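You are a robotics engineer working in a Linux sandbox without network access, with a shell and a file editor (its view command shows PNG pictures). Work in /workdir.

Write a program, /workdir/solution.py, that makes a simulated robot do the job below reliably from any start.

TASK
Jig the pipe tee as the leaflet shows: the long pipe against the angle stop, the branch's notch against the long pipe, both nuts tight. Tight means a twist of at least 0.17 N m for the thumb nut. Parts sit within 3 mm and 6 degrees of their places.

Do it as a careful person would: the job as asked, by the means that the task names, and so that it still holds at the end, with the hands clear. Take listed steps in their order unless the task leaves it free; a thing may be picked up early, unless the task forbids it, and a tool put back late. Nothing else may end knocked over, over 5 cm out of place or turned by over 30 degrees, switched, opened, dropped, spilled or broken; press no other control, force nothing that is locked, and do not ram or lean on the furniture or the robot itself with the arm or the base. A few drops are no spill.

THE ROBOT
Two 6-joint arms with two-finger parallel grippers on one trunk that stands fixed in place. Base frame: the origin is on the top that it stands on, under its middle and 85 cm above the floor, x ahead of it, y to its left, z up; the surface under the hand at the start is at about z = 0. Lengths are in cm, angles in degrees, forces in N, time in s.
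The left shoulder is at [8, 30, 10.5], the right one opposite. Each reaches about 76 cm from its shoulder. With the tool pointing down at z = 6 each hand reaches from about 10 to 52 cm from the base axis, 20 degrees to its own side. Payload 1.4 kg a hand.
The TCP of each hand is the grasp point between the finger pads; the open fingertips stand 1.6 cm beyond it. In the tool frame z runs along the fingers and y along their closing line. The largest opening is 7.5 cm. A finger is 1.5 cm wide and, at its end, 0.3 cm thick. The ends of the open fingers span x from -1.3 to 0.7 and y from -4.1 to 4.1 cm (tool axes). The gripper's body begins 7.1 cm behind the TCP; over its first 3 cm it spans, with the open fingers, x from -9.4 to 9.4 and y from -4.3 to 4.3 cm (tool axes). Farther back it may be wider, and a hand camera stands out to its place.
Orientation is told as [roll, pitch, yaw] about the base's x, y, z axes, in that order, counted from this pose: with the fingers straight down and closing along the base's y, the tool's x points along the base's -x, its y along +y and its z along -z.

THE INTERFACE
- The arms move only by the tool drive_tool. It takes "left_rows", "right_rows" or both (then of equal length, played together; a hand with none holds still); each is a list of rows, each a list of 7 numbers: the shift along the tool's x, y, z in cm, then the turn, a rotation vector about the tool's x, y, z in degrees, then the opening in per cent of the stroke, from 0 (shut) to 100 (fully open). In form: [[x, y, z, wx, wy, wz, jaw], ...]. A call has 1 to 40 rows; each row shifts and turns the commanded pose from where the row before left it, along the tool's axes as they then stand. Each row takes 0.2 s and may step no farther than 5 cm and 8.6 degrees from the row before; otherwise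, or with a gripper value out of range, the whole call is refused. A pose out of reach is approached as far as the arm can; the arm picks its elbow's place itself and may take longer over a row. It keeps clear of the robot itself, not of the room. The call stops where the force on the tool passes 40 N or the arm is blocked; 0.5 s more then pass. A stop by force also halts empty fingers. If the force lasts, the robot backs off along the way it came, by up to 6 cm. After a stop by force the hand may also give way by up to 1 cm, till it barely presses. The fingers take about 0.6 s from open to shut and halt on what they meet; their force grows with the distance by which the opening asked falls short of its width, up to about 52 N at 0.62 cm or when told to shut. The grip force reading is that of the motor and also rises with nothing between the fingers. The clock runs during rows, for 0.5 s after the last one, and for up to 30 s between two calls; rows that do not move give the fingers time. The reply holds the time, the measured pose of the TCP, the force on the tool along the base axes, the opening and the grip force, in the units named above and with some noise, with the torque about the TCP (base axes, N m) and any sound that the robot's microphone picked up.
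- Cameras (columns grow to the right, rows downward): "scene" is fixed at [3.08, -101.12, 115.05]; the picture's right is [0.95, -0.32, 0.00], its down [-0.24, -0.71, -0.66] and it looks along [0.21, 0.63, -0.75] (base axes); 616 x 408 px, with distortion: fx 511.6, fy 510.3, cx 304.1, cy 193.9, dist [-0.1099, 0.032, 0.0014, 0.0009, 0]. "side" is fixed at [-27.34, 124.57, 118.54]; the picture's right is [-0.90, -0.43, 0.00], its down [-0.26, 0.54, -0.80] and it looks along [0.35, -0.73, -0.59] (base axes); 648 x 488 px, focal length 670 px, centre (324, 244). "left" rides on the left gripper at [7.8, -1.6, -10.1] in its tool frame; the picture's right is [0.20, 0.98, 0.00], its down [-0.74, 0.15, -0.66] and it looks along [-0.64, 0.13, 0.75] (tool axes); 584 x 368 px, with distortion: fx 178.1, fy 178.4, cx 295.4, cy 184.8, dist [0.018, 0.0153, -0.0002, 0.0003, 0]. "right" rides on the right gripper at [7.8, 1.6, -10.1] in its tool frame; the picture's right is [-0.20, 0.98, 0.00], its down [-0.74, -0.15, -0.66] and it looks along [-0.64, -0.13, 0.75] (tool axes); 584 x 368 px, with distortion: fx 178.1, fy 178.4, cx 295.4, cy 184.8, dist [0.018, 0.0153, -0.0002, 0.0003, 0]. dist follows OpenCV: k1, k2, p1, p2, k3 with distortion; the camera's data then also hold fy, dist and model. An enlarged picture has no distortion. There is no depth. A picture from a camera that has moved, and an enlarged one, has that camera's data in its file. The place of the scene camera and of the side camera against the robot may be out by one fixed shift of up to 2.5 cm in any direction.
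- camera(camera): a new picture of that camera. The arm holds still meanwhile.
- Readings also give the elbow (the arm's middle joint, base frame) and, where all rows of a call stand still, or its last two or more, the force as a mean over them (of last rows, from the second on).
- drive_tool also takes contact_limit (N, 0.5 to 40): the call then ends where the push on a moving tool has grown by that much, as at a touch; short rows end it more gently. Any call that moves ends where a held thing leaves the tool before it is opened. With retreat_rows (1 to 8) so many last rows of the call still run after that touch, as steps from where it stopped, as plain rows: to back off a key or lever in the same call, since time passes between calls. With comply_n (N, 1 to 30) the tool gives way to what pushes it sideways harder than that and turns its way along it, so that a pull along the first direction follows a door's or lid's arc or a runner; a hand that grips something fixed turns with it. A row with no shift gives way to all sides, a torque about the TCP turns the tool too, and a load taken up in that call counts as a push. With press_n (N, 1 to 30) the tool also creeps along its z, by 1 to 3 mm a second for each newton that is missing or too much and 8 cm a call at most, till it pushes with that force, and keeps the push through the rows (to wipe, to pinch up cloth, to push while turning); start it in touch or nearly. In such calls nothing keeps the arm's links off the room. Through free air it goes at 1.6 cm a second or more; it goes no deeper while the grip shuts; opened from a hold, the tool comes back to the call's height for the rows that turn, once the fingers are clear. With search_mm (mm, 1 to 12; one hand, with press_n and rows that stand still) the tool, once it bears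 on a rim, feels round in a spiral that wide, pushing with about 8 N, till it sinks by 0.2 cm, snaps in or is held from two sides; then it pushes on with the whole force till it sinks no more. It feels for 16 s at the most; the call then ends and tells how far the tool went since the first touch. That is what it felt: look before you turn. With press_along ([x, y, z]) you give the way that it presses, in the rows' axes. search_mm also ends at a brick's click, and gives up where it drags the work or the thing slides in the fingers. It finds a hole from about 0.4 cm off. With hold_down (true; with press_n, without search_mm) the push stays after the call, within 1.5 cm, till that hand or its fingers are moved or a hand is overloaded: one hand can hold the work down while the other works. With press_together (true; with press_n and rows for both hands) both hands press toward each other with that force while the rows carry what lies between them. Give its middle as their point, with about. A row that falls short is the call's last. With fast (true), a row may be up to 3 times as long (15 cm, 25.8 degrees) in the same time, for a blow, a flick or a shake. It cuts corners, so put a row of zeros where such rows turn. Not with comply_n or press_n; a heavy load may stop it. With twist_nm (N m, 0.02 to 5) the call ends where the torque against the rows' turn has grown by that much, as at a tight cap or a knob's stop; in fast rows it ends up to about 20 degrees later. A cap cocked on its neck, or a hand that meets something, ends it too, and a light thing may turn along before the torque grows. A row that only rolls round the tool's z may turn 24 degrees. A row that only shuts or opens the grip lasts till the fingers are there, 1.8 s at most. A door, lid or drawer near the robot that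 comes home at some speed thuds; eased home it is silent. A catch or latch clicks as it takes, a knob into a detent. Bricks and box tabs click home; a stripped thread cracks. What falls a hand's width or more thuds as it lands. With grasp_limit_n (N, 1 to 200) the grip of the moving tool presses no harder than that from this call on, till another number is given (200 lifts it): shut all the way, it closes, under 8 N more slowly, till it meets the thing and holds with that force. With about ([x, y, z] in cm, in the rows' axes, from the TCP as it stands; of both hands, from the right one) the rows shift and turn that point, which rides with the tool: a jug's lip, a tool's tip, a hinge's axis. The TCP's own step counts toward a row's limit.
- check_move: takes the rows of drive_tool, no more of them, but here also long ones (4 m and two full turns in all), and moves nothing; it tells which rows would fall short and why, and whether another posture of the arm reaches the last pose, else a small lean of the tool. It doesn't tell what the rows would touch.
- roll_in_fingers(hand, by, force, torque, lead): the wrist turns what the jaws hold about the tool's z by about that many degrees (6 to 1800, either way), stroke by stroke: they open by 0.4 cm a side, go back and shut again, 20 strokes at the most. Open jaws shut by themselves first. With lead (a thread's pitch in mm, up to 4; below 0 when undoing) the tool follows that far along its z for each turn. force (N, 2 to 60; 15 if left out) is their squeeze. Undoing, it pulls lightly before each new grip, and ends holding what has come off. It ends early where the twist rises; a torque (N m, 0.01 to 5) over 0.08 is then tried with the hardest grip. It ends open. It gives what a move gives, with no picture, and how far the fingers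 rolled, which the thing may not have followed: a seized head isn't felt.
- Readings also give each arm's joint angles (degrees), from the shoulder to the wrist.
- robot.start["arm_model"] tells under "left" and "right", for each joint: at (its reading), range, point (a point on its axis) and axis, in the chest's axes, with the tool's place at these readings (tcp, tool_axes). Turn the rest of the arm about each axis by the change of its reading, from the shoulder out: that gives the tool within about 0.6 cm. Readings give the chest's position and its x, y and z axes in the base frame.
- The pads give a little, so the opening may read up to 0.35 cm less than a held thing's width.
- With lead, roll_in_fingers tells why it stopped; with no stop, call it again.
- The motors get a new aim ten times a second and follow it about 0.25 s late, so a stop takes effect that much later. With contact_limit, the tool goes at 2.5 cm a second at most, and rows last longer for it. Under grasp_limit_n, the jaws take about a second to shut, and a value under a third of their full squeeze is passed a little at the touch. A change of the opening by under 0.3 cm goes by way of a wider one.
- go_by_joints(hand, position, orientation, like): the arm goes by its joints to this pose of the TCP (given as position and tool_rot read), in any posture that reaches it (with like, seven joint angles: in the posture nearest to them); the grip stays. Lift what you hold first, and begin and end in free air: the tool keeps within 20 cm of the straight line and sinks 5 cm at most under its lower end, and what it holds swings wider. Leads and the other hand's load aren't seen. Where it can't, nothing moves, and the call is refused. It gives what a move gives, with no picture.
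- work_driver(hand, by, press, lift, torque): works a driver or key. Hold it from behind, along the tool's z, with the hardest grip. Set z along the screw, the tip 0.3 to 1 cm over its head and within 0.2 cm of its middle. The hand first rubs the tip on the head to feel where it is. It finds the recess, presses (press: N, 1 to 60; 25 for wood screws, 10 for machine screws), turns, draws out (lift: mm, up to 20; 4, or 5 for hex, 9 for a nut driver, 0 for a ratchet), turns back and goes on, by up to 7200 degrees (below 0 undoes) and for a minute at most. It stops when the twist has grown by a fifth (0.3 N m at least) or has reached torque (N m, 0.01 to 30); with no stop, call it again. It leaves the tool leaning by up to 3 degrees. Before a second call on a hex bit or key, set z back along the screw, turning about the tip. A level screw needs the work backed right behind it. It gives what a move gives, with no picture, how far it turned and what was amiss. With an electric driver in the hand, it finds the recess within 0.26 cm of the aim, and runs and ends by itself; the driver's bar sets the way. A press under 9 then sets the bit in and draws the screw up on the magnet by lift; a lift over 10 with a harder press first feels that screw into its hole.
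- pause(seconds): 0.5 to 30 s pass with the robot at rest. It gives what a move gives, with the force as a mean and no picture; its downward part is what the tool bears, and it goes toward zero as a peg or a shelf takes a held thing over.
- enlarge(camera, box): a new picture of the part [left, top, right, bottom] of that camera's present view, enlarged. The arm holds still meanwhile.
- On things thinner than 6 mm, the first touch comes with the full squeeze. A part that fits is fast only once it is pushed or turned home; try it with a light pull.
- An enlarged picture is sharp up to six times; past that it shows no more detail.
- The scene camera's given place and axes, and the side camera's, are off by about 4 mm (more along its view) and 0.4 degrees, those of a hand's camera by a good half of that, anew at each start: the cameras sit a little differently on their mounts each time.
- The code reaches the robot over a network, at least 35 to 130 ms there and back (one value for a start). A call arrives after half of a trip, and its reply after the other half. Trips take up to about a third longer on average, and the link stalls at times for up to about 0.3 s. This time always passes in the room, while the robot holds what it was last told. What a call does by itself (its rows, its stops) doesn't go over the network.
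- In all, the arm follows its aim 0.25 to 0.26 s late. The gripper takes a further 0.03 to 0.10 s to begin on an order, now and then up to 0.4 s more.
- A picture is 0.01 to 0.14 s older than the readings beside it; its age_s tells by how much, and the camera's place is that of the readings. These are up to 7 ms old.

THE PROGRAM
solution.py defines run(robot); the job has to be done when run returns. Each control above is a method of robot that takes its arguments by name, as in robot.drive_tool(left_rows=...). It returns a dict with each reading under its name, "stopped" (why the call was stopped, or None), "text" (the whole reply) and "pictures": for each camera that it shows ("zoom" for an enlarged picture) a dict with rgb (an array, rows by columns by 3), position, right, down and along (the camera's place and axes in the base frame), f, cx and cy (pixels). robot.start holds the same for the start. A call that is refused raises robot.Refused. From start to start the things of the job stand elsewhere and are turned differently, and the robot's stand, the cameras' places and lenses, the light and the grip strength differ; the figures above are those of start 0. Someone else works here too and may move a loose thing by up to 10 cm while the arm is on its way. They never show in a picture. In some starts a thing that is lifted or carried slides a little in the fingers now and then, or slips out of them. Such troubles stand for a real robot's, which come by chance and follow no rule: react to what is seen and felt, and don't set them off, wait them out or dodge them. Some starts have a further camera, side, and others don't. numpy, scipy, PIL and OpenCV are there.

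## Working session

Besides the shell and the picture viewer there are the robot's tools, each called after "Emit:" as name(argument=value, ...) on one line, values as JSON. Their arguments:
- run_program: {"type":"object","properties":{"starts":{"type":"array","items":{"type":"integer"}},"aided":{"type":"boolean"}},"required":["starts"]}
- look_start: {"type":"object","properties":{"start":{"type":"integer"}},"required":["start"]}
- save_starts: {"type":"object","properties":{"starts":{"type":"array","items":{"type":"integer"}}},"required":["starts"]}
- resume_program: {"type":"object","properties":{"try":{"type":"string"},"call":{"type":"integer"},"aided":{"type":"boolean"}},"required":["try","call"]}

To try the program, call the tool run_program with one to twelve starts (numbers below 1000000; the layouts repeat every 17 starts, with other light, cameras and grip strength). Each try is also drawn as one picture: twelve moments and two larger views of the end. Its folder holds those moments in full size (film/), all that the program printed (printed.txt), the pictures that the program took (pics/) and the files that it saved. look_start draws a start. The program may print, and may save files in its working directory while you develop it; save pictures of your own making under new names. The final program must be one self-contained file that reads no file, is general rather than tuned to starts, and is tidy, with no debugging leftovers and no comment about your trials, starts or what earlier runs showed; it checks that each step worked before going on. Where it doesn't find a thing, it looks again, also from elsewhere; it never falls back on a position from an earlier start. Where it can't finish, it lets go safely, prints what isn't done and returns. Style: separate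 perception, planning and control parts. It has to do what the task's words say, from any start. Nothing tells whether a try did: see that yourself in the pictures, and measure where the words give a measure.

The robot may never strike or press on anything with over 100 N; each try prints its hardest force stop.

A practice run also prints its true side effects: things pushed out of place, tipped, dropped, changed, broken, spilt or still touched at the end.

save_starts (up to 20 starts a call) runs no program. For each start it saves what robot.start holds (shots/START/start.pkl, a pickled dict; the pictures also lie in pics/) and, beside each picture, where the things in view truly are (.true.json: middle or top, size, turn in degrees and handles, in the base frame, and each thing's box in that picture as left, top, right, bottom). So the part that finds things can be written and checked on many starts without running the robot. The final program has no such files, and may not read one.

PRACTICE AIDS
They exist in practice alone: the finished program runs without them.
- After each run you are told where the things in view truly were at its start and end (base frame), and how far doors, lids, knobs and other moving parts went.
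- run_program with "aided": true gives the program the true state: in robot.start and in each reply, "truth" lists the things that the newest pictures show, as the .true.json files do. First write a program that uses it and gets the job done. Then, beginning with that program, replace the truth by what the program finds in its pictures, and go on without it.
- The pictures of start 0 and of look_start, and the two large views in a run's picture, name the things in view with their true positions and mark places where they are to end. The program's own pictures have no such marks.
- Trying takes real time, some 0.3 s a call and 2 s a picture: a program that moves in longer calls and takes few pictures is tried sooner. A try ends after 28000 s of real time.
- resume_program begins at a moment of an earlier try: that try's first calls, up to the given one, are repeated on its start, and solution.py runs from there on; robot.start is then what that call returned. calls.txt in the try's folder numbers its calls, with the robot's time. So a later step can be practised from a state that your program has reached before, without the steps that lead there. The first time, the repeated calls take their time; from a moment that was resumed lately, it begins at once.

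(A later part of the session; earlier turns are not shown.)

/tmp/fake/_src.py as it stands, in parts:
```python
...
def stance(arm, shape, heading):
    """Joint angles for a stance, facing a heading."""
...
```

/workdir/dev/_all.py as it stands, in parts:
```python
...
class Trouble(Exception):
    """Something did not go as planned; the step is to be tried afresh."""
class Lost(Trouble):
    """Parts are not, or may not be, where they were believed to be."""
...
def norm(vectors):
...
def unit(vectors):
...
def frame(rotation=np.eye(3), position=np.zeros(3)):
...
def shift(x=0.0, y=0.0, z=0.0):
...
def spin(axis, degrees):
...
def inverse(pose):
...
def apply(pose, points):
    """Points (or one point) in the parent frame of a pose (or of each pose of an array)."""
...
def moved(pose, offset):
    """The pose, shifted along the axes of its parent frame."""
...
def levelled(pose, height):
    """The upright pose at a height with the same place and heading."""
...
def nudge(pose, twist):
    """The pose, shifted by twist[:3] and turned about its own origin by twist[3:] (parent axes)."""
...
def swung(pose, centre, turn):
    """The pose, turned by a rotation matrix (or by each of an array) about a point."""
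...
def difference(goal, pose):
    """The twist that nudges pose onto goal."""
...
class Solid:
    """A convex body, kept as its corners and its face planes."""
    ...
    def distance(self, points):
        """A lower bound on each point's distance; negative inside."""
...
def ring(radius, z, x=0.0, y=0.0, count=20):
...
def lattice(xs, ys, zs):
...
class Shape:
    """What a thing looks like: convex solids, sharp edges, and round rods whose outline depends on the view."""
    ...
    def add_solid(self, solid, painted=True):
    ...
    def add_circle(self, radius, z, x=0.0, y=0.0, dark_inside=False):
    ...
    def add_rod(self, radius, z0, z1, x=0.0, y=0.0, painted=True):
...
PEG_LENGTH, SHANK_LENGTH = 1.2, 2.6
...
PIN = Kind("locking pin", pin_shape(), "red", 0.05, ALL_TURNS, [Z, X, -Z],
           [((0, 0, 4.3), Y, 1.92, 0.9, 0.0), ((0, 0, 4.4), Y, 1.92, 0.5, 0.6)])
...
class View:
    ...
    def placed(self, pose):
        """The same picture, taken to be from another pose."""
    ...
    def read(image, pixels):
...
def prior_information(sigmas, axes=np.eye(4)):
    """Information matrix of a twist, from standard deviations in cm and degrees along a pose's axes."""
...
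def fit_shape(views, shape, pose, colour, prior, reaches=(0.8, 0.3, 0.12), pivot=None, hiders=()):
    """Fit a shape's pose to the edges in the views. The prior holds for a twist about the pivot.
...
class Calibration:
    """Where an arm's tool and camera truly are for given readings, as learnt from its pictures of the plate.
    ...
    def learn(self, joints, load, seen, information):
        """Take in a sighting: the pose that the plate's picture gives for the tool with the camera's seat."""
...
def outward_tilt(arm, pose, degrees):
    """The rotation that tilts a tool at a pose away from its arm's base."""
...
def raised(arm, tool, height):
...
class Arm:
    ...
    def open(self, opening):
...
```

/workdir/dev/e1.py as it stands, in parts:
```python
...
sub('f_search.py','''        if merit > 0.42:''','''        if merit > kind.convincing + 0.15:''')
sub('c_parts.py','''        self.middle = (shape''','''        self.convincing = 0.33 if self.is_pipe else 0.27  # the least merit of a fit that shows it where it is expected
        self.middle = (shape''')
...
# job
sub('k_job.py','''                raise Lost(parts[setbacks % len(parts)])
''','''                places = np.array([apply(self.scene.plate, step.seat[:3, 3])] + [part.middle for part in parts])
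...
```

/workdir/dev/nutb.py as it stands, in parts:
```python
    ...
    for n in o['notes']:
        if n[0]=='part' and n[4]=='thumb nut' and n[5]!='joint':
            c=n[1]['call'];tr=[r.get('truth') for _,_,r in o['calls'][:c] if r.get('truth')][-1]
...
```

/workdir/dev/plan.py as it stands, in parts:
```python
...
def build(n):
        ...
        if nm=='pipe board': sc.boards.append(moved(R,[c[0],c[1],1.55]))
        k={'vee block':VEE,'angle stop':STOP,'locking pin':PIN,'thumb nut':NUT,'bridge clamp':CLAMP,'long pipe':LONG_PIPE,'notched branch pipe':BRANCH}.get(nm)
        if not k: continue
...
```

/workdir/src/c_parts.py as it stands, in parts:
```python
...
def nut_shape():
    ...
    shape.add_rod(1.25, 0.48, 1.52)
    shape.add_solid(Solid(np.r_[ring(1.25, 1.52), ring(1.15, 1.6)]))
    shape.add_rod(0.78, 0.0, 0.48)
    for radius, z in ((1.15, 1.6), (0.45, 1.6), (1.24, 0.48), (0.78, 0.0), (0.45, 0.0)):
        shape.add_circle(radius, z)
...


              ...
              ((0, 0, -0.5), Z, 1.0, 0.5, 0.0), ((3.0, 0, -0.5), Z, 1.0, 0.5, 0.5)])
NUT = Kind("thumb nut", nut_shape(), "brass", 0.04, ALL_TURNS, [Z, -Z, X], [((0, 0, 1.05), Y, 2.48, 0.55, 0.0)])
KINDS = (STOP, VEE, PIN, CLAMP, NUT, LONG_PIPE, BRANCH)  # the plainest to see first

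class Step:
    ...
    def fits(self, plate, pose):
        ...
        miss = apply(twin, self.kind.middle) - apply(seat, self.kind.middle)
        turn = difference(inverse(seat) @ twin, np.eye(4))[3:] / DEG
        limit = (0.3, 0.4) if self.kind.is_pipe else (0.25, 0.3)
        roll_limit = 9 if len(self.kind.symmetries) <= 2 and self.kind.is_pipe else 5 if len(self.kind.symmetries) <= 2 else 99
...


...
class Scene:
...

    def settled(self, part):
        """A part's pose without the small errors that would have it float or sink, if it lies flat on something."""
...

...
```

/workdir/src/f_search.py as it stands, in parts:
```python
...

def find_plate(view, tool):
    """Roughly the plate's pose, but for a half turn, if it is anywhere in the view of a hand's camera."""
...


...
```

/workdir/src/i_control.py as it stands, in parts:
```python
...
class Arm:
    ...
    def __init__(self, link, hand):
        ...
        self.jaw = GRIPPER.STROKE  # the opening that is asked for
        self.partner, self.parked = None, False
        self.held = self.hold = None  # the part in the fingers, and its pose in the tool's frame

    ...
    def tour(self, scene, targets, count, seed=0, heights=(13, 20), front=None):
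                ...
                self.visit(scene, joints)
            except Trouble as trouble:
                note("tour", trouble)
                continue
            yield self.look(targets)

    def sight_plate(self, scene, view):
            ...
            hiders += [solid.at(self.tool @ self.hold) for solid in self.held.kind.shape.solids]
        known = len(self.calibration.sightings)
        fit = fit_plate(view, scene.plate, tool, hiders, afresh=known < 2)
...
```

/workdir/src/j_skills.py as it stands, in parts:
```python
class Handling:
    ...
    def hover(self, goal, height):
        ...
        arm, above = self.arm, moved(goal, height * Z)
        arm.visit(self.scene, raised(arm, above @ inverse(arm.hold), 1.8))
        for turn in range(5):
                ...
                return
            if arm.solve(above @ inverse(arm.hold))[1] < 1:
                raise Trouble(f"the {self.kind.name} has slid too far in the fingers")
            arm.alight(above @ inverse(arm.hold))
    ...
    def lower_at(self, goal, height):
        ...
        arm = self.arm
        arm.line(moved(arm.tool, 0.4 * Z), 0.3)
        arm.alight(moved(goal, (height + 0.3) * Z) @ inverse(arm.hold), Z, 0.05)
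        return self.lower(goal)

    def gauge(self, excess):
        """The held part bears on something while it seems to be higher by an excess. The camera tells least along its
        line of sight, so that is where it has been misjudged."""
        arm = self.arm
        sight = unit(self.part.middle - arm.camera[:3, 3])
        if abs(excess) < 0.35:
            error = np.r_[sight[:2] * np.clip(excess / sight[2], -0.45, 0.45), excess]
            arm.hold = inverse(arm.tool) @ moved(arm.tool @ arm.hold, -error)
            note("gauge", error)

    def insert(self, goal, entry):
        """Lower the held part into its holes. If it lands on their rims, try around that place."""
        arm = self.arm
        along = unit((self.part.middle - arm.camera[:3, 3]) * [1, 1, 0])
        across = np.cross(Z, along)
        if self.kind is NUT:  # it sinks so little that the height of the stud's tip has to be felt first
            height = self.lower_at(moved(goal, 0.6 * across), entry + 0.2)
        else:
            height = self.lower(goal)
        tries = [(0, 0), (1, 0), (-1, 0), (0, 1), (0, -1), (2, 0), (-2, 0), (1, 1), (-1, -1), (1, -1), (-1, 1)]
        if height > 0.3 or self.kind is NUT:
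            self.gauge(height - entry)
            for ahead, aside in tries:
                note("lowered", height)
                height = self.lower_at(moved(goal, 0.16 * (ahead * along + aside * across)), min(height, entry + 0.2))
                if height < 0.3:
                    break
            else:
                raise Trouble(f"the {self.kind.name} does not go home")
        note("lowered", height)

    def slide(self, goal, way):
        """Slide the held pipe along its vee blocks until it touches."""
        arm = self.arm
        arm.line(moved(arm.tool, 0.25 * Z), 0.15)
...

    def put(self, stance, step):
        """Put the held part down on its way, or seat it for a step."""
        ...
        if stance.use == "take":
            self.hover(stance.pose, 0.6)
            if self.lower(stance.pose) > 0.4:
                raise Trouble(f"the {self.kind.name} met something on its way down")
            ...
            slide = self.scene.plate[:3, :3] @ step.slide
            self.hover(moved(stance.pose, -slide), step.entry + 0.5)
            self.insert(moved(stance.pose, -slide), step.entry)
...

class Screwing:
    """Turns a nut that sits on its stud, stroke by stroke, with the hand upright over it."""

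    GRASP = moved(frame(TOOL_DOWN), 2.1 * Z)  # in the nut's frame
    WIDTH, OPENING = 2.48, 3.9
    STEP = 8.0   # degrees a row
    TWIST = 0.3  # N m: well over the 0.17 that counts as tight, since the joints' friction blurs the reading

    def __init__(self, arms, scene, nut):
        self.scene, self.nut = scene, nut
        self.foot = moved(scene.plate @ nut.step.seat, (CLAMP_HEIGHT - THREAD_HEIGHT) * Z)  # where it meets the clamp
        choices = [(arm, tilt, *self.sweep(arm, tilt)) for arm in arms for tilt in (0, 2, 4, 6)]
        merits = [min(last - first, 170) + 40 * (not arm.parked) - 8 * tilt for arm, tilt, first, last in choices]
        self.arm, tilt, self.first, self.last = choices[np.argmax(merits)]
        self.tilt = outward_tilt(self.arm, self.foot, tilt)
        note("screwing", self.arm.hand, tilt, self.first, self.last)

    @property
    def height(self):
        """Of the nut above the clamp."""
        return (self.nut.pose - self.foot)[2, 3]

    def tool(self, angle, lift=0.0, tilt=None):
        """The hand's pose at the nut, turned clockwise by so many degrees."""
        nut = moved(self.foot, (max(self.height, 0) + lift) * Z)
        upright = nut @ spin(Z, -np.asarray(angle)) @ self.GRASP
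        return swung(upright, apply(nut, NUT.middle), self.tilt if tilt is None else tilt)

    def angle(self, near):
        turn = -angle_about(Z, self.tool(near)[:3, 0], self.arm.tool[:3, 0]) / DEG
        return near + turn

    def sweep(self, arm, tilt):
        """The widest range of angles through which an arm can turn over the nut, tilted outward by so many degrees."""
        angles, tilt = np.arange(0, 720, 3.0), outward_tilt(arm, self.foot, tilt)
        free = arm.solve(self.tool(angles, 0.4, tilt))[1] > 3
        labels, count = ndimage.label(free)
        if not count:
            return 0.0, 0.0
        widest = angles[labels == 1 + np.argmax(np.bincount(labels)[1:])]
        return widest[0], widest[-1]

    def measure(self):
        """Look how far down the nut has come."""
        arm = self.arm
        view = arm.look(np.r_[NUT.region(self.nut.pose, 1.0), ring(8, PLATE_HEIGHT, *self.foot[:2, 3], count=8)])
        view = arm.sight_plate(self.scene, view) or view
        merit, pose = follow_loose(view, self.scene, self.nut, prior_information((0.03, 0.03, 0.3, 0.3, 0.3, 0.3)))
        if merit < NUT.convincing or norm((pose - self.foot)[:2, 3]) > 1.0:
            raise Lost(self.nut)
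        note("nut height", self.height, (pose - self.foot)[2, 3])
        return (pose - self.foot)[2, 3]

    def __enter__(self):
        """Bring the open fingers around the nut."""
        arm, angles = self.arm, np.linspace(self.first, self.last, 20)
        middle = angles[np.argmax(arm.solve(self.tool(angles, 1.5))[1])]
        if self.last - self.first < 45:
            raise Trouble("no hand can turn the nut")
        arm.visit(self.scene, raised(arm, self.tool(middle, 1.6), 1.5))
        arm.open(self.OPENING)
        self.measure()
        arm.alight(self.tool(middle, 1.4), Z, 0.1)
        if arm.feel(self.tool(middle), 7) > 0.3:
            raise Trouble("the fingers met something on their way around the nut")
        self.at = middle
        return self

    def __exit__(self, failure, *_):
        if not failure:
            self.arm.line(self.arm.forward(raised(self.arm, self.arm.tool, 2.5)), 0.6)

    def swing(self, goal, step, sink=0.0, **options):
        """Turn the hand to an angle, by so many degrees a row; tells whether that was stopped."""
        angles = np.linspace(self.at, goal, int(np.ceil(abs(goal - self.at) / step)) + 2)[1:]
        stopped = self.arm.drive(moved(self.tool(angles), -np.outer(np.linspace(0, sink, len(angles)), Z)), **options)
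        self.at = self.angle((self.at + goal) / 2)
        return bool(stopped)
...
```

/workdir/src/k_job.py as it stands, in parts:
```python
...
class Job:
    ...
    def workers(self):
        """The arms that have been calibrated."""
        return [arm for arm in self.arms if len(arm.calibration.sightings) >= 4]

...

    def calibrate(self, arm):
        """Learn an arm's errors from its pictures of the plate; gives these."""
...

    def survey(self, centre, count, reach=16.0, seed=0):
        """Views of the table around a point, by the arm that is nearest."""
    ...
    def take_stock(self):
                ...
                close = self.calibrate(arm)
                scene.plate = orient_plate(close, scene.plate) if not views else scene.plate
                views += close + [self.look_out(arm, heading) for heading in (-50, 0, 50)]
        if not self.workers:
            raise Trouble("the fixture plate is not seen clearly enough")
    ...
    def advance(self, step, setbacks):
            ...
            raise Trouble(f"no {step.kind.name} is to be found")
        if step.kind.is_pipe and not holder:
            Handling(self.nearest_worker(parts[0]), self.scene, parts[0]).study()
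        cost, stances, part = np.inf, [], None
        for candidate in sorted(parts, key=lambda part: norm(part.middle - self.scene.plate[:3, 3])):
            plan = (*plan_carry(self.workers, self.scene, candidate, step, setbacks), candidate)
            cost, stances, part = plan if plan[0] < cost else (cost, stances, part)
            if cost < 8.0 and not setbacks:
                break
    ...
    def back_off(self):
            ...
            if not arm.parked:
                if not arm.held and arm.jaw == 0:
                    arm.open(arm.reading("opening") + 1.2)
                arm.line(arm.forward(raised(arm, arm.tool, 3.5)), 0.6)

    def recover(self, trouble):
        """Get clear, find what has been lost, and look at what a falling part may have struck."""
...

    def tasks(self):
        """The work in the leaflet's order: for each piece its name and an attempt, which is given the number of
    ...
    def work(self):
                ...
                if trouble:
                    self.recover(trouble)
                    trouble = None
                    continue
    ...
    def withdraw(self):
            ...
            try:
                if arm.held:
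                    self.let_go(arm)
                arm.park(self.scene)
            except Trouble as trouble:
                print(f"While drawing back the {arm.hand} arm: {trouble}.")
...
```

```bash
cd /workdir/dev; python - <<'E'
s=open('nutb.py').read()
s=s.replace("'thumb nut'","'locking pin'").replace('NUT','PIN').replace("'brass'","'red'").replace("if k>14","if k>12")
a=s.index('def mk');b=s.index("    out=[]")
s=s[:a]+'''def mk(rt,extra):
    shape = Shape(0.12)
    shape.add_rod(0.97, 2.95, 5.45)
    shape.add_solid(Solid(np.r_[ring(0.97, 5.45), ring(rt, 5.6)]))
    shape.add_rod(1.1, SHANK_LENGTH, 2.95, painted=False)
    shape.add_rod(0.795, 0.0, SHANK_LENGTH, painted=False)
    for radius, z in [(rt, 5.6), (0.97, 2.95), (1.1, 2.95), (1.1, SHANK_LENGTH), (0.795, 0.1)]+extra:
        shape.add_circle(radius, z)
    return shape
for name,sh in [('now',PIN.shape),('+rim',mk(.8,[(.97,5.45)])),('+rim.85',mk(.85,[(.97,5.45)])),('+rim.75',mk(.75,[(.97,5.45)])),('.87',mk(.87,[]))]:
'''+s[b:]
open('pinb.py','w').write(s)
E
python pinb.py; grep "nut rest 0.*inf\|nut rest 2.*inf\|pin.*inf\|clamp.*inf\|rest [02] .*inf" cover1.txt | sort -u | head -22
```

```text
178
now        n100 z 0.01±0.13 max 0.35 s 0.64 | n71 z -0.05±0.12 max 0.47 s 0.68 | n7 z -0.15±0.03 max 0.18 s 0.74
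+rim       n100 z -0.13±0.13 max 0.49 s 0.57 | n71 z -0.15±0.11 max 0.39 s 0.64 | n7 z -0.13±0.03 max 0.17 s 0.71
+rim.85    n100 z -0.31±0.21 max 0.80 s 0.57 | n71 z -0.23±0.13 max 0.59 s 0.63 | n7 z -0.20±0.03 max 0.24 s 0.66
+rim.75    n100 z -0.06±0.16 max 0.61 s 0.56 | n71 z -0.06±0.12 max 0.32 s 0.61 | n7 z -0.09±0.03 max 0.14 s 0.71
.87        n100 z -0.24±0.21 max 0.66 s 0.60 | n71 z -0.23±0.12 max 0.42 s 0.65 | n7 z -0.23±0.03 max 0.26 s 0.69
0 10 thumb nut rest 0 at [ 2.3 -3.9  0. ] gap 0.9 cost inf 17s
0 9 thumb nut rest 2 at [ 7.  -6.2  0. ] gap 0.1 cost inf 14s
1 10 thumb nut rest 2 at [-0.3  9.   0. ] gap 0.3 cost inf 20s
10 10 thumb nut rest 0 at [ 6.  -5.5  0. ] gap 0.3 cost inf 8s
10 8 bridge clamp rest 3 at [ 1.6 -7.4  0. ] gap 0.1 cost inf 7s
11 7 branch pipe rest 0 at [ 11.3 -38.2  -1.4] gap 16.7 cost inf 1s
12 10 thumb nut rest 2 at [0.2 3.7 0. ] gap 0.3 cost inf 13s
12 9 thumb nut rest 0 at [1.5 2.3 0. ] gap 0.6 cost inf 14s
15 10 thumb nut rest 2 at [7.9 1.5 0. ] gap 0.7 cost inf 11s
16 10 thumb nut rest 0 at [5.4 3.4 0. ] gap 0.3 cost inf 8s
3 1 locking pin rest 1 at [ 9.  19.7 -3. ] gap 0.5 cost inf 17s
3 10 thumb nut rest 0 at [ 5.4 -8.3  0. ] gap 0.3 cost inf 12s
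3 10 thumb nut rest 2 at [11.7 -8.8 -3. ] gap 0.9 cost inf 16s
6 1 locking pin rest 1 at [11.6 15.5 -3. ] gap 0.5 cost inf 24s
6 10 thumb nut rest 2 at [ 6.7 -2.9  0. ] gap 0.1 cost inf 13s
6 9 thumb nut rest 0 at [ 2.7 -9.4  0. ] gap 0.2 cost inf 28s
7 10 thumb nut rest 0 at [ 5.  -5.2  0. ] gap 0.3 cost inf 12s
7 8 bridge clamp rest 3 at [ -8.  -43.4  -3. ] gap 0.1 cost inf 14s
7 9 thumb nut rest 2 at [-0.8 -7.6  0. ] gap 1.4 cost inf 14s
8 7 branch pipe rest 2 at [  1.1 -32.3  -1.4] gap 2.6 cost inf 1s
```

```bash
cd /workdir/dev; cat ed.py; sed -n '1,/^def norm/p' ../src/a_geometry.py; grep -n "afresh" ../src/*.py | cut -c1-120
```

```text
def sub(f,a,b,c=1):
    f='/workdir/src/'+f;s=open(f).read();assert a in s,(f,a);open(f,'w').write(s.replace(a,b,c))
def between(f,a,b,new):
    f='/workdir/src/'+f;s=open(f).read();i=s.index(a);j=s.index(b,i+1) if b else len(s);open(f,'w').write(s[:i]+new+s[j:])
"""Jig a pipe tee on a fixture plate with two arms.

The parts of this file: geometry, models, perception, planning, control, and the job itself.
Lengths are in cm and angles in radians unless a name or comment says degrees. A pose is a 4 x 4 matrix.
The world frame is the base frame, shifted so that the fixture plate stands where it was first seen.
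"""
import collections
import copy
import functools
import itertools

import cv2
import numpy as np
from scipy import linalg, ndimage
from scipy.spatial import ConvexHull
from scipy.spatial.transform import Rotation

HANDS = ("left", "right")
X, Y, Z = np.eye(3)
DEG = np.pi / 180
TOOL_DOWN = np.diag([-1.0, 1.0, -1.0])


class Trouble(Exception):
    """Something did not go as planned; the step is to be tried afresh."""


class Lost(Trouble):
    """Parts are not, or may not be, where they were believed to be."""

    def __init__(self, *parts, how="is not where it was"):
        super().__init__(f"the {parts[0].kind.name} {how}")
        self.parts = parts


class Dropped(Lost):
    def __init__(self, part):
        super().__init__(part, how="has slipped out of the fingers")


# ============================================================================
# Geometry
# ============================================================================

def norm(vectors):
../src/a_geometry.py:25:    """Something did not go as planned; the step is to be tried afresh."""
../src/f_search.py:54:def fit_plate(view, plate, tool, hiders=(), afresh=False):
../src/f_search.py:55:    """Where the plate appears to a hand's camera; afresh, with no trust in the camera's pose."""
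../src/f_search.py:57:    if afresh:
../src/f_search.py:64:    for _ in range(2 * afresh):  # the pattern of holes also matches one pitch off
../src/f_search.py:78:    fit = fit_plate(view, levelled(guess, PLATE_HEIGHT), tool, afresh=True)
../src/i_control.py:229:        fit = fit_plate(view, scene.plate, tool, hiders, afresh=known < 2)
../src/i_control.py:231:            rival = fit_plate(view, scene.plate, tool, hiders, afresh=True)
../src/j_skills.py:282:        """Take the nut afresh and turn it by up to so many degrees; gives how far, and whether i
```

```bash
cd /workdir/dev; cat > e2.py <<'E'
from ed import *
# --- models
sub('c_parts.py','ring(1.25, 1.52), ring(1.15, 1.6)','ring(1.25, 1.52), ring(1.18, 1.6)')
sub('c_parts.py','((1.15, 1.6), (0.45, 1.6), (1.24, 0.48)','((1.18, 1.6), (0.45, 1.6), (1.25, 1.52), (1.24, 0.48)')
sub('c_parts.py','''NUT = Kind("thumb nut", nut_shape(), "brass", 0.04, ALL_TURNS, [Z, -Z, X], [((0, 0, 1.05), Y, 2.48, 0.55, 0.0)])''',
'''NUT = Kind("thumb nut", nut_shape(), "brass", 0.04, ALL_TURNS, [Z, -Z, X],
           [((0, 0, 1.05), Y, 2.48, 0.55, 0.0), ((0, 0, 0.65), Y, 2.48, 0.45, 1.0)])''')
sub('c_parts.py','''        turn = difference(inverse(seat) @ twin, np.eye(4))[3:] / DEG
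''','''        if self.kind is NUT:  # it may have been run down already
            miss[2] -= np.clip(miss[2], CLAMP_HEIGHT - THREAD_HEIGHT, 0)
        turn = difference(inverse(seat) @ twin, np.eye(4))[3:] / DEG
''')
sub('c_parts.py','''    def settled(self, part):''','''    def move_plate(self, motion):
        """The plate has been pushed, and with it what stands on it."""
        for part in self.parts:
            if self.slabs()[0].distance(part.middle * [1, 1, 0] + Z) < 0:
                part.pose = motion @ part.pose
        self.plate = motion @ self.plate

    def settled(self, part):''')
# --- plate
between('f_search.py','def fit_plate(','def find_plate(','''def fit_plate(view, plate, tool, hiders=(), reaches=(0.5, 0.2, 0.1)):
    """Where the plate appears to a hand's camera, close to a pose."""
    prior = prior_information((0.8, 0.8, 0.8, 3, 3, 3))
    return fit_shape([view], PLATE, plate, "bright", prior, reaches, tool[:3, 3], hiders)


def search_plate(view, plate, tool, hiders=(), lean=7.5, turn=6):
    """Where the plate appears if it may be a good way off and turned, and the camera may lean, by so many degrees."""
    yaws = np.arctan2(plate[1, 0], plate[0, 0]) / DEG + np.arange(-turn, turn + 1, 3)
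    starts = plate_guesses(view, tool, np.arange(-lean, lean + 1, 3), plate[:2, 3] - 7, plate[:2, 3] + 7, yaws)[:5]
    best = Fit(plate)
    for _ in range(4):
        fits = [fit_plate(view, start, tool, hiders, (1.2, 0.8, 0.5, 0.25, 0.1)) for start in starts]
        rival = max(fits, key=lambda fit: fit.support)
        if rival.support < best.support + 0.02:
            break
        best = rival
        starts = [best.pose @ shift(*PITCH * way) for way in (X, -X, Y, -Y)]  # the holes also match one pitch off
    return best


''')
sub('f_search.py','fit = fit_plate(view, levelled(guess, PLATE_HEIGHT), tool, afresh=True)','fit = search_plate(view, levelled(guess, PLATE_HEIGHT), tool)')
sub('i_control.py','''        self.partner, self.parked = None, False
''','''        self.partner, self.parked, self.calibrated = None, False, False
        self.misses = 0  # how many pictures in a row have not shown the plate where it should be
''')
between('i_control.py','        known = len(self.calibration.sightings)',None,'''        fit = fit_plate(view, scene.plate, tool, hiders)
        if fit.count > 150 and fit.support < (0.45 if self.calibrated else 0.85) or not self.calibration.sightings:
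            rival = search_plate(view, scene.plate, tool, hiders, *((0, 21) if self.calibrated else ()))
            fit = rival if rival.support > max(fit.support, 0.55) else fit
        note("plate", self, view, fit)
        seen = scene.plate @ inverse(fit.pose) @ tool
        error = difference(tool, seen)
        if not self.calibrated:
            if fit.support < 0.55 or fit.count < 150 or self.calibration.sightings and norm(error[:2]) > 3.2:
                return None
        elif fit.support < 0.45 or fit.count < 40:
            self.misses += fit.support < 0.45 and fit.count > 25
            return None
        elif fit.count > 100 and (norm(error[:2]) > 0.9 or abs(error[5]) > 1.8 * DEG):
            scene.move_plate(nudge(seen, error * [1, 1, 0, 0, 0, 1]) @ inverse(seen))
            raise Trouble("the fixture plate has been pushed")
        self.misses = 0
        self.calibration.learn(self.joints, self.load, seen, fit.information)
        return view.placed(self.camera)
''')
sub('i_control.py','''            except Trouble as trouble:
                note("tour", trouble)
''','''            except Dropped:
                raise
            except Trouble as trouble:
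                note("tour", trouble)
''')
# --- handling
sub('j_skills.py','''                return
            if arm.solve(above @ inverse(arm.hold))[1] < 1:''','''                if arm.misses > 1:
                    raise Trouble("the fixture plate is not where it was")
                return
            if arm.solve(above @ inverse(arm.hold))[1] < 1:''')
between('j_skills.py','    def gauge(self, excess):','    def slide(self','''    def gauge(self, excess):
        """The held part bears on something while it seems to be higher by an excess. The camera tells least along its
        line of sight, so that is where it has been misjudged."""
        arm = self.arm
        sight = unit(self.part.middle - arm.camera[:3, 3])
        if abs(excess) > 0.9:
            raise Trouble(f"the {self.kind.name} met something on its way down")
        error = np.r_[sight[:2] * np.clip(excess / sight[2], -0.45, 0.45), excess]
        arm.hold = inverse(arm.tool) @ moved(arm.tool @ arm.hold, -error)
        note("gauge", error)

    def insert(self, goal, entry):
        """Lower the held part into its holes. If it lands on their rims, try around that place."""
        along = unit((self.part.middle - self.arm.camera[:3, 3]) * [1, 1, 0])
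        across, home = np.cross(Z, along), 0.3 if self.kind is NUT else 0.6
        if self.kind is NUT:  # it sinks so little that the height of the stud's tip has to be felt first
            height = self.lower_at(moved(goal, 0.6 * across), entry + 0.5)
            if height < -0.25:
                raise Trouble("the stud is not where it should be")
        else:
            height = self.lower(goal)
            note("lowered", height)
            if height < home:
                return
        self.gauge(height - entry)
        height = entry
        for ahead, aside in ((0, 0), (1, 0), (-1, 0), (0, 1), (0, -1), (2, 0), (-2, 0), (1, 1), (-1, -1), (1, -1), (-1, 1)):
            height = self.lower_at(moved(goal, 0.16 * (ahead * along + aside * across)), max(height, entry))
            note("lowered", height)
            if height < home:
                return
        raise Trouble(f"the {self.kind.name} does not go home")

''')
sub('j_skills.py','''        arm.line(moved(arm.tool, 0.4 * Z), 0.3)
        arm.alight(''','''        arm.line(moved(arm.tool, max(height + 0.3 - (arm.tool @ arm.hold - goal)[2, 3], 0.4) * Z), 0.3)
        arm.alight(''')
sub('j_skills.py','''            self.hover(stance.pose, 0.6)
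            if self.lower(stance.pose) > 0.4:''','''            self.hover(stance.pose, 0.8)
            if self.lower(stance.pose) > 0.7:''')
sub('j_skills.py','step.entry + 0.5)','step.entry + 0.7)')
sub('j_skills.py','raised(arm, above @ inverse(arm.hold), 1.8)','raised(arm, above @ inverse(arm.hold), 1.6)')
sub('j_skills.py','''    def put(self, stance, step):''','''    def pull_free(self):
        """Lift the held part a little; if it is stuck, leave it where it is."""
        arm = self.arm
        if all(arm.line(moved(arm.tool, 1.5 * Z), 0.3, contact_limit=14) for _ in range(2)):
            self.release(arm.reading("opening") + 1.2)
            self.locate(True)

    def put(self, stance, step):''')
# --- screwing
between('j_skills.py','class Screwing:','    def angle(self','''class Screwing:
    """Turns a nut that sits on its stud, stroke by stroke, with the hand as upright over it as the wrist allows."""

    WIDTH, OPENING = 2.48, 3.9
    STEP = 8.0   # degrees a row
    TWIST = 0.3  # N m: well over the 0.17 that counts as tight, since the joints' friction blurs the reading

    def __init__(self, arms, scene, nut):
        self.scene, self.nut = scene, nut
        self.foot = moved(scene.plate @ nut.step.seat, (CLAMP_HEIGHT - THREAD_HEIGHT) * Z)  # where it meets the clamp
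        choices = list(itertools.product(arms, (0, 10, 20), (0, 2, 4, 6)))
        merits = [min(self.adopt(arm, pitch, tilt), 170) + 30 * (not arm.parked) - pitch - 8 * tilt - 99 * (self.span < 60)
                  for arm, pitch, tilt in choices]
        self.adopt(*choices[np.argmax(merits)])
        note("screwing", self.arm.hand, choices[np.argmax(merits)][1:], self.first, self.last)

    def adopt(self, arm, pitch, tilt):
        """Choose the arm, its hand's pitch about the closing line and its tilt outward (degrees); gives through how
        wide an angle it can then turn."""
        self.arm, self.tilt = arm, outward_tilt(arm, self.foot, tilt)
        self.grasp = frame(TOOL_DOWN, 1.05 * Z) @ spin(Y, -pitch) @ shift(z=-1.05)
        angles = np.arange(0, 720, 3.0)
        labels, count = ndimage.label(arm.solve(self.tool(angles, 0.4))[1] > 3)
        widest = angles[labels == 1 + np.argmax(np.bincount(labels)[1:])] if count else [0.0]
        self.first, self.last = widest[0], widest[-1]
        return self.span

    @property
    def span(self):
        return self.last - self.first

    @property
    def height(self):
        """Of the nut above the clamp."""
        return (self.nut.pose - self.foot)[2, 3]

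    def tool(self, angle, lift=0.0):
        """The hand's pose at the nut, turned clockwise by so many degrees."""
        nut = moved(self.foot, (max(self.height, 0) + lift) * Z)
        return swung(nut @ spin(Z, -np.asarray(angle)) @ self.grasp, apply(nut, NUT.middle), self.tilt)

''')
between('j_skills.py','    def sweep(self','    def swing(self','''    def measure(self):
        """Look how far down the nut has come. One that has been turned cannot have got away."""
        arm = self.arm
        view = arm.look(np.r_[NUT.region(self.nut.pose, 1.0), ring(8, PLATE_HEIGHT, *self.foot[:2, 3], count=8)])
        view = arm.sight_plate(self.scene, view) or view
        merit, pose = follow_loose(view, self.scene, self.nut, prior_information((0.03, 0.03, 0.3, 0.3, 0.3, 0.3)))
        note("nut height", self.height, (pose - self.foot)[2, 3])
        if merit > NUT.convincing and norm((pose - self.foot)[:2, 3]) < 1.0:
            return (pose - self.foot)[2, 3]
        if self.height > THREAD_HEIGHT - CLAMP_HEIGHT - LEAD / 2:
            raise Lost(self.nut)
        return self.height

    def __enter__(self):
        """Bring the open fingers around the nut."""
        arm, angles = self.arm, np.linspace(self.first, self.last, 20)
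        middle = angles[np.argmax(arm.solve(self.tool(angles, 1.5))[1])]
        if self.span < 30:
            raise Trouble("no hand can turn the nut")
        arm.visit(self.scene, raised(arm, self.tool(middle, 1.6), 1.5))
        arm.open(self.OPENING)
        seen = self.measure()
        if seen < self.height - 0.4:
            self.nut.pose = moved(self.foot, max(seen, 0) * Z)
        arm.alight(arm.forward(raised(arm, self.tool(middle), 1.4)), Z, 0.1)
        if arm.feel(self.tool(middle), 7) > 0.3:
            raise Trouble("the fingers met something on their way around the nut")
        self.at = middle
        return self

    def __exit__(self, failure, *_):
        if not failure:
            self.arm.line(self.arm.forward(raised(self.arm, self.arm.tool, 2.5)), 0.6)

''')
# --- job
sub('k_job.py','if len(arm.calibration.sightings) >= 4]','if arm.calibrated]')
between('k_job.py','    def calibrate(self','    def survey(','''    def plate_views(self, arm, count, seed):
        """Go and see the plate from several sides; gives the views that show it."""
        targets = apply(self.scene.plate, lattice(np.linspace(-11, 11, 4), np.linspace(-16, 16, 6), [0]))
        views = [arm.sight_plate(self.scene, view) for view in arm.tour(self.scene, targets, count, seed, (15, 20))]
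        return [view for view in views if view]

    def calibrate(self, arm):
        """Learn an arm's errors from pictures of the plate, anew if too few of them agree; gives these."""
        for seed in (0, 3):
            arm.calibration, arm.calibrated, views = Calibration(arm.kinematics), False, []
            for turn in range(3):
                views += self.plate_views(arm, 6 - len(views), seed + turn) if len(views) < 6 else []
            if len(views) >= 4:
                arm.calibrated = True
                return views
        return []

''')
sub('k_job.py','''                scene.plate = orient_plate(close, scene.plate) if not views else scene.plate
                views += close + [self.look_out(arm, heading) for heading in (-50, 0, 50)]
''','''                if close:
                    scene.plate = orient_plate(close, scene.plate) if not views else scene.plate
                    views += close + [self.look_out(arm, heading) for heading in (-50, 0, 50)]
''')
sub('k_job.py','''        if step.kind.is_pipe and not holder:
            Handling(self.nearest_worker(parts[0]), self.scene, parts[0]).study()
''','''        if step.kind.is_pipe and not holder:
            Handling(self.nearest_worker(parts[0]), self.scene, parts[0]).study()
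        for part in parts:
            if not holder and step.fits(self.scene.plate, part.pose):
                part.pose, part.step = self.scene.plate @ step.seat, step
                return True
''')
sub('k_job.py','''                if not arm.held and arm.jaw == 0:
''','''                if arm.held:
                    Handling(arm, self.scene, arm.held).pull_free()
                elif arm.jaw == 0:
''')
between('k_job.py','    def recover(self','    def tasks(self','''    def recover(self, trouble, setbacks):
        """Get clear, see that the plate is in place, find what has been lost, and look at what it may have struck."""
        self.back_off()
        if isinstance(trouble, Lost):
            self.scene.parts = [part for part in self.scene.parts if part not in trouble.parts]
            self.done -= {f"setting {part.step.name}" for part in trouble.parts if part.step}
        for arm in self.workers:
            if arm.misses and not arm.parked:
                self.plate_views(arm, 2, setbacks)
        if isinstance(trouble, Lost):
            self.search([part.middle for part in trouble.parts])
        if isinstance(trouble, Dropped) and self.scene.slabs()[0].distance(trouble.parts[0].middle * [1, 1, 0]) < 5:
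            seated = [part.kind for part in self.scene.parts if part.step]
            for kind, holder in ((STOP, PIN), (LONG_PIPE, CLAMP)):
                if holder not in seated:
                    self.recheck(kind)

''')
sub('k_job.py','self.recover(trouble)\n                    trouble = None','self.recover(trouble, setbacks[name])\n                    trouble = None')
E
python e2.py; cat > t.py <<'E'
from off import *
job=state('026_start65')
for a in job.arms: a.calibrated=True
S.note=lambda *a:print(*a)
for step in STEPS[-2:]:
  for arms in (job.arms[:1],job.arms[1:]):
    n=Part(NUT,job.scene.plate@step.seat);n.step=step
    Screwing(arms,job.scene,n)
E
python t.py
```

```text
screwing left (10, 4) 312.0 501.0
screwing right (10, 2) 219.0 411.0
screwing left (20, 4) 327.0 477.0
screwing right (10, 4) 240.0 399.0
```

```bash
cd /workdir; for d in runs/026_*; do echo $d $(stat -c %y $d/_src.py | cut -c12-19) $(stat -c %y $d/out.pkl | cut -c12-19) $(stat -c %y $d/film.png | cut -c12-19); done; du -sh runs; df -h /workdir | tail -1
```

```text
runs/026_start65 14:06:26 14:29:26 00:00:00
runs/026_start67 14:05:29 14:35:32 00:00:00
runs/026_start68 14:06:21 14:19:40 00:00:00
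runs/026_start69 14:06:24 14:39:26 00:00:00
runs/026_start73 14:06:26 14:37:57 00:00:00
runs/026_start74 14:05:31 14:42:37 00:00:00
runs/026_start76 14:05:36 14:32:53 00:00:00
runs/026_start80 14:05:31 14:41:50 00:00:00
2.5G	runs
/dev/vda        252G  4.1G   78G   5% /
```

```bash
cd /workdir; free -m | head -2; sed -i 's/"troubles":4/"troubles":5/' dev/cfg.json; (for i in $(seq 1 700); do free -m | awk 'NR==2{print $3}'; sleep 5; done > /tmp/mem.txt 2>&1 &); cd dev; python plan.py 2 2>&1 | tail -2
```

```text
               total        used        free      shared  buff/cache   available
Mem:            3984         326        3482          13         408        3657
2 ang:L0.0[0,0] loc:L0.0[8,8] loc:L0.2[15,15] vee:L3.1[0,0] vee:L3.2[30,30] vee:L0.3[8,8] lon:R0.3[8,17] bra:R1.1[7,7] bri:R1.1[2,23] thu:L2.4[23,23] thu:L2.9[23,23] 9s
```

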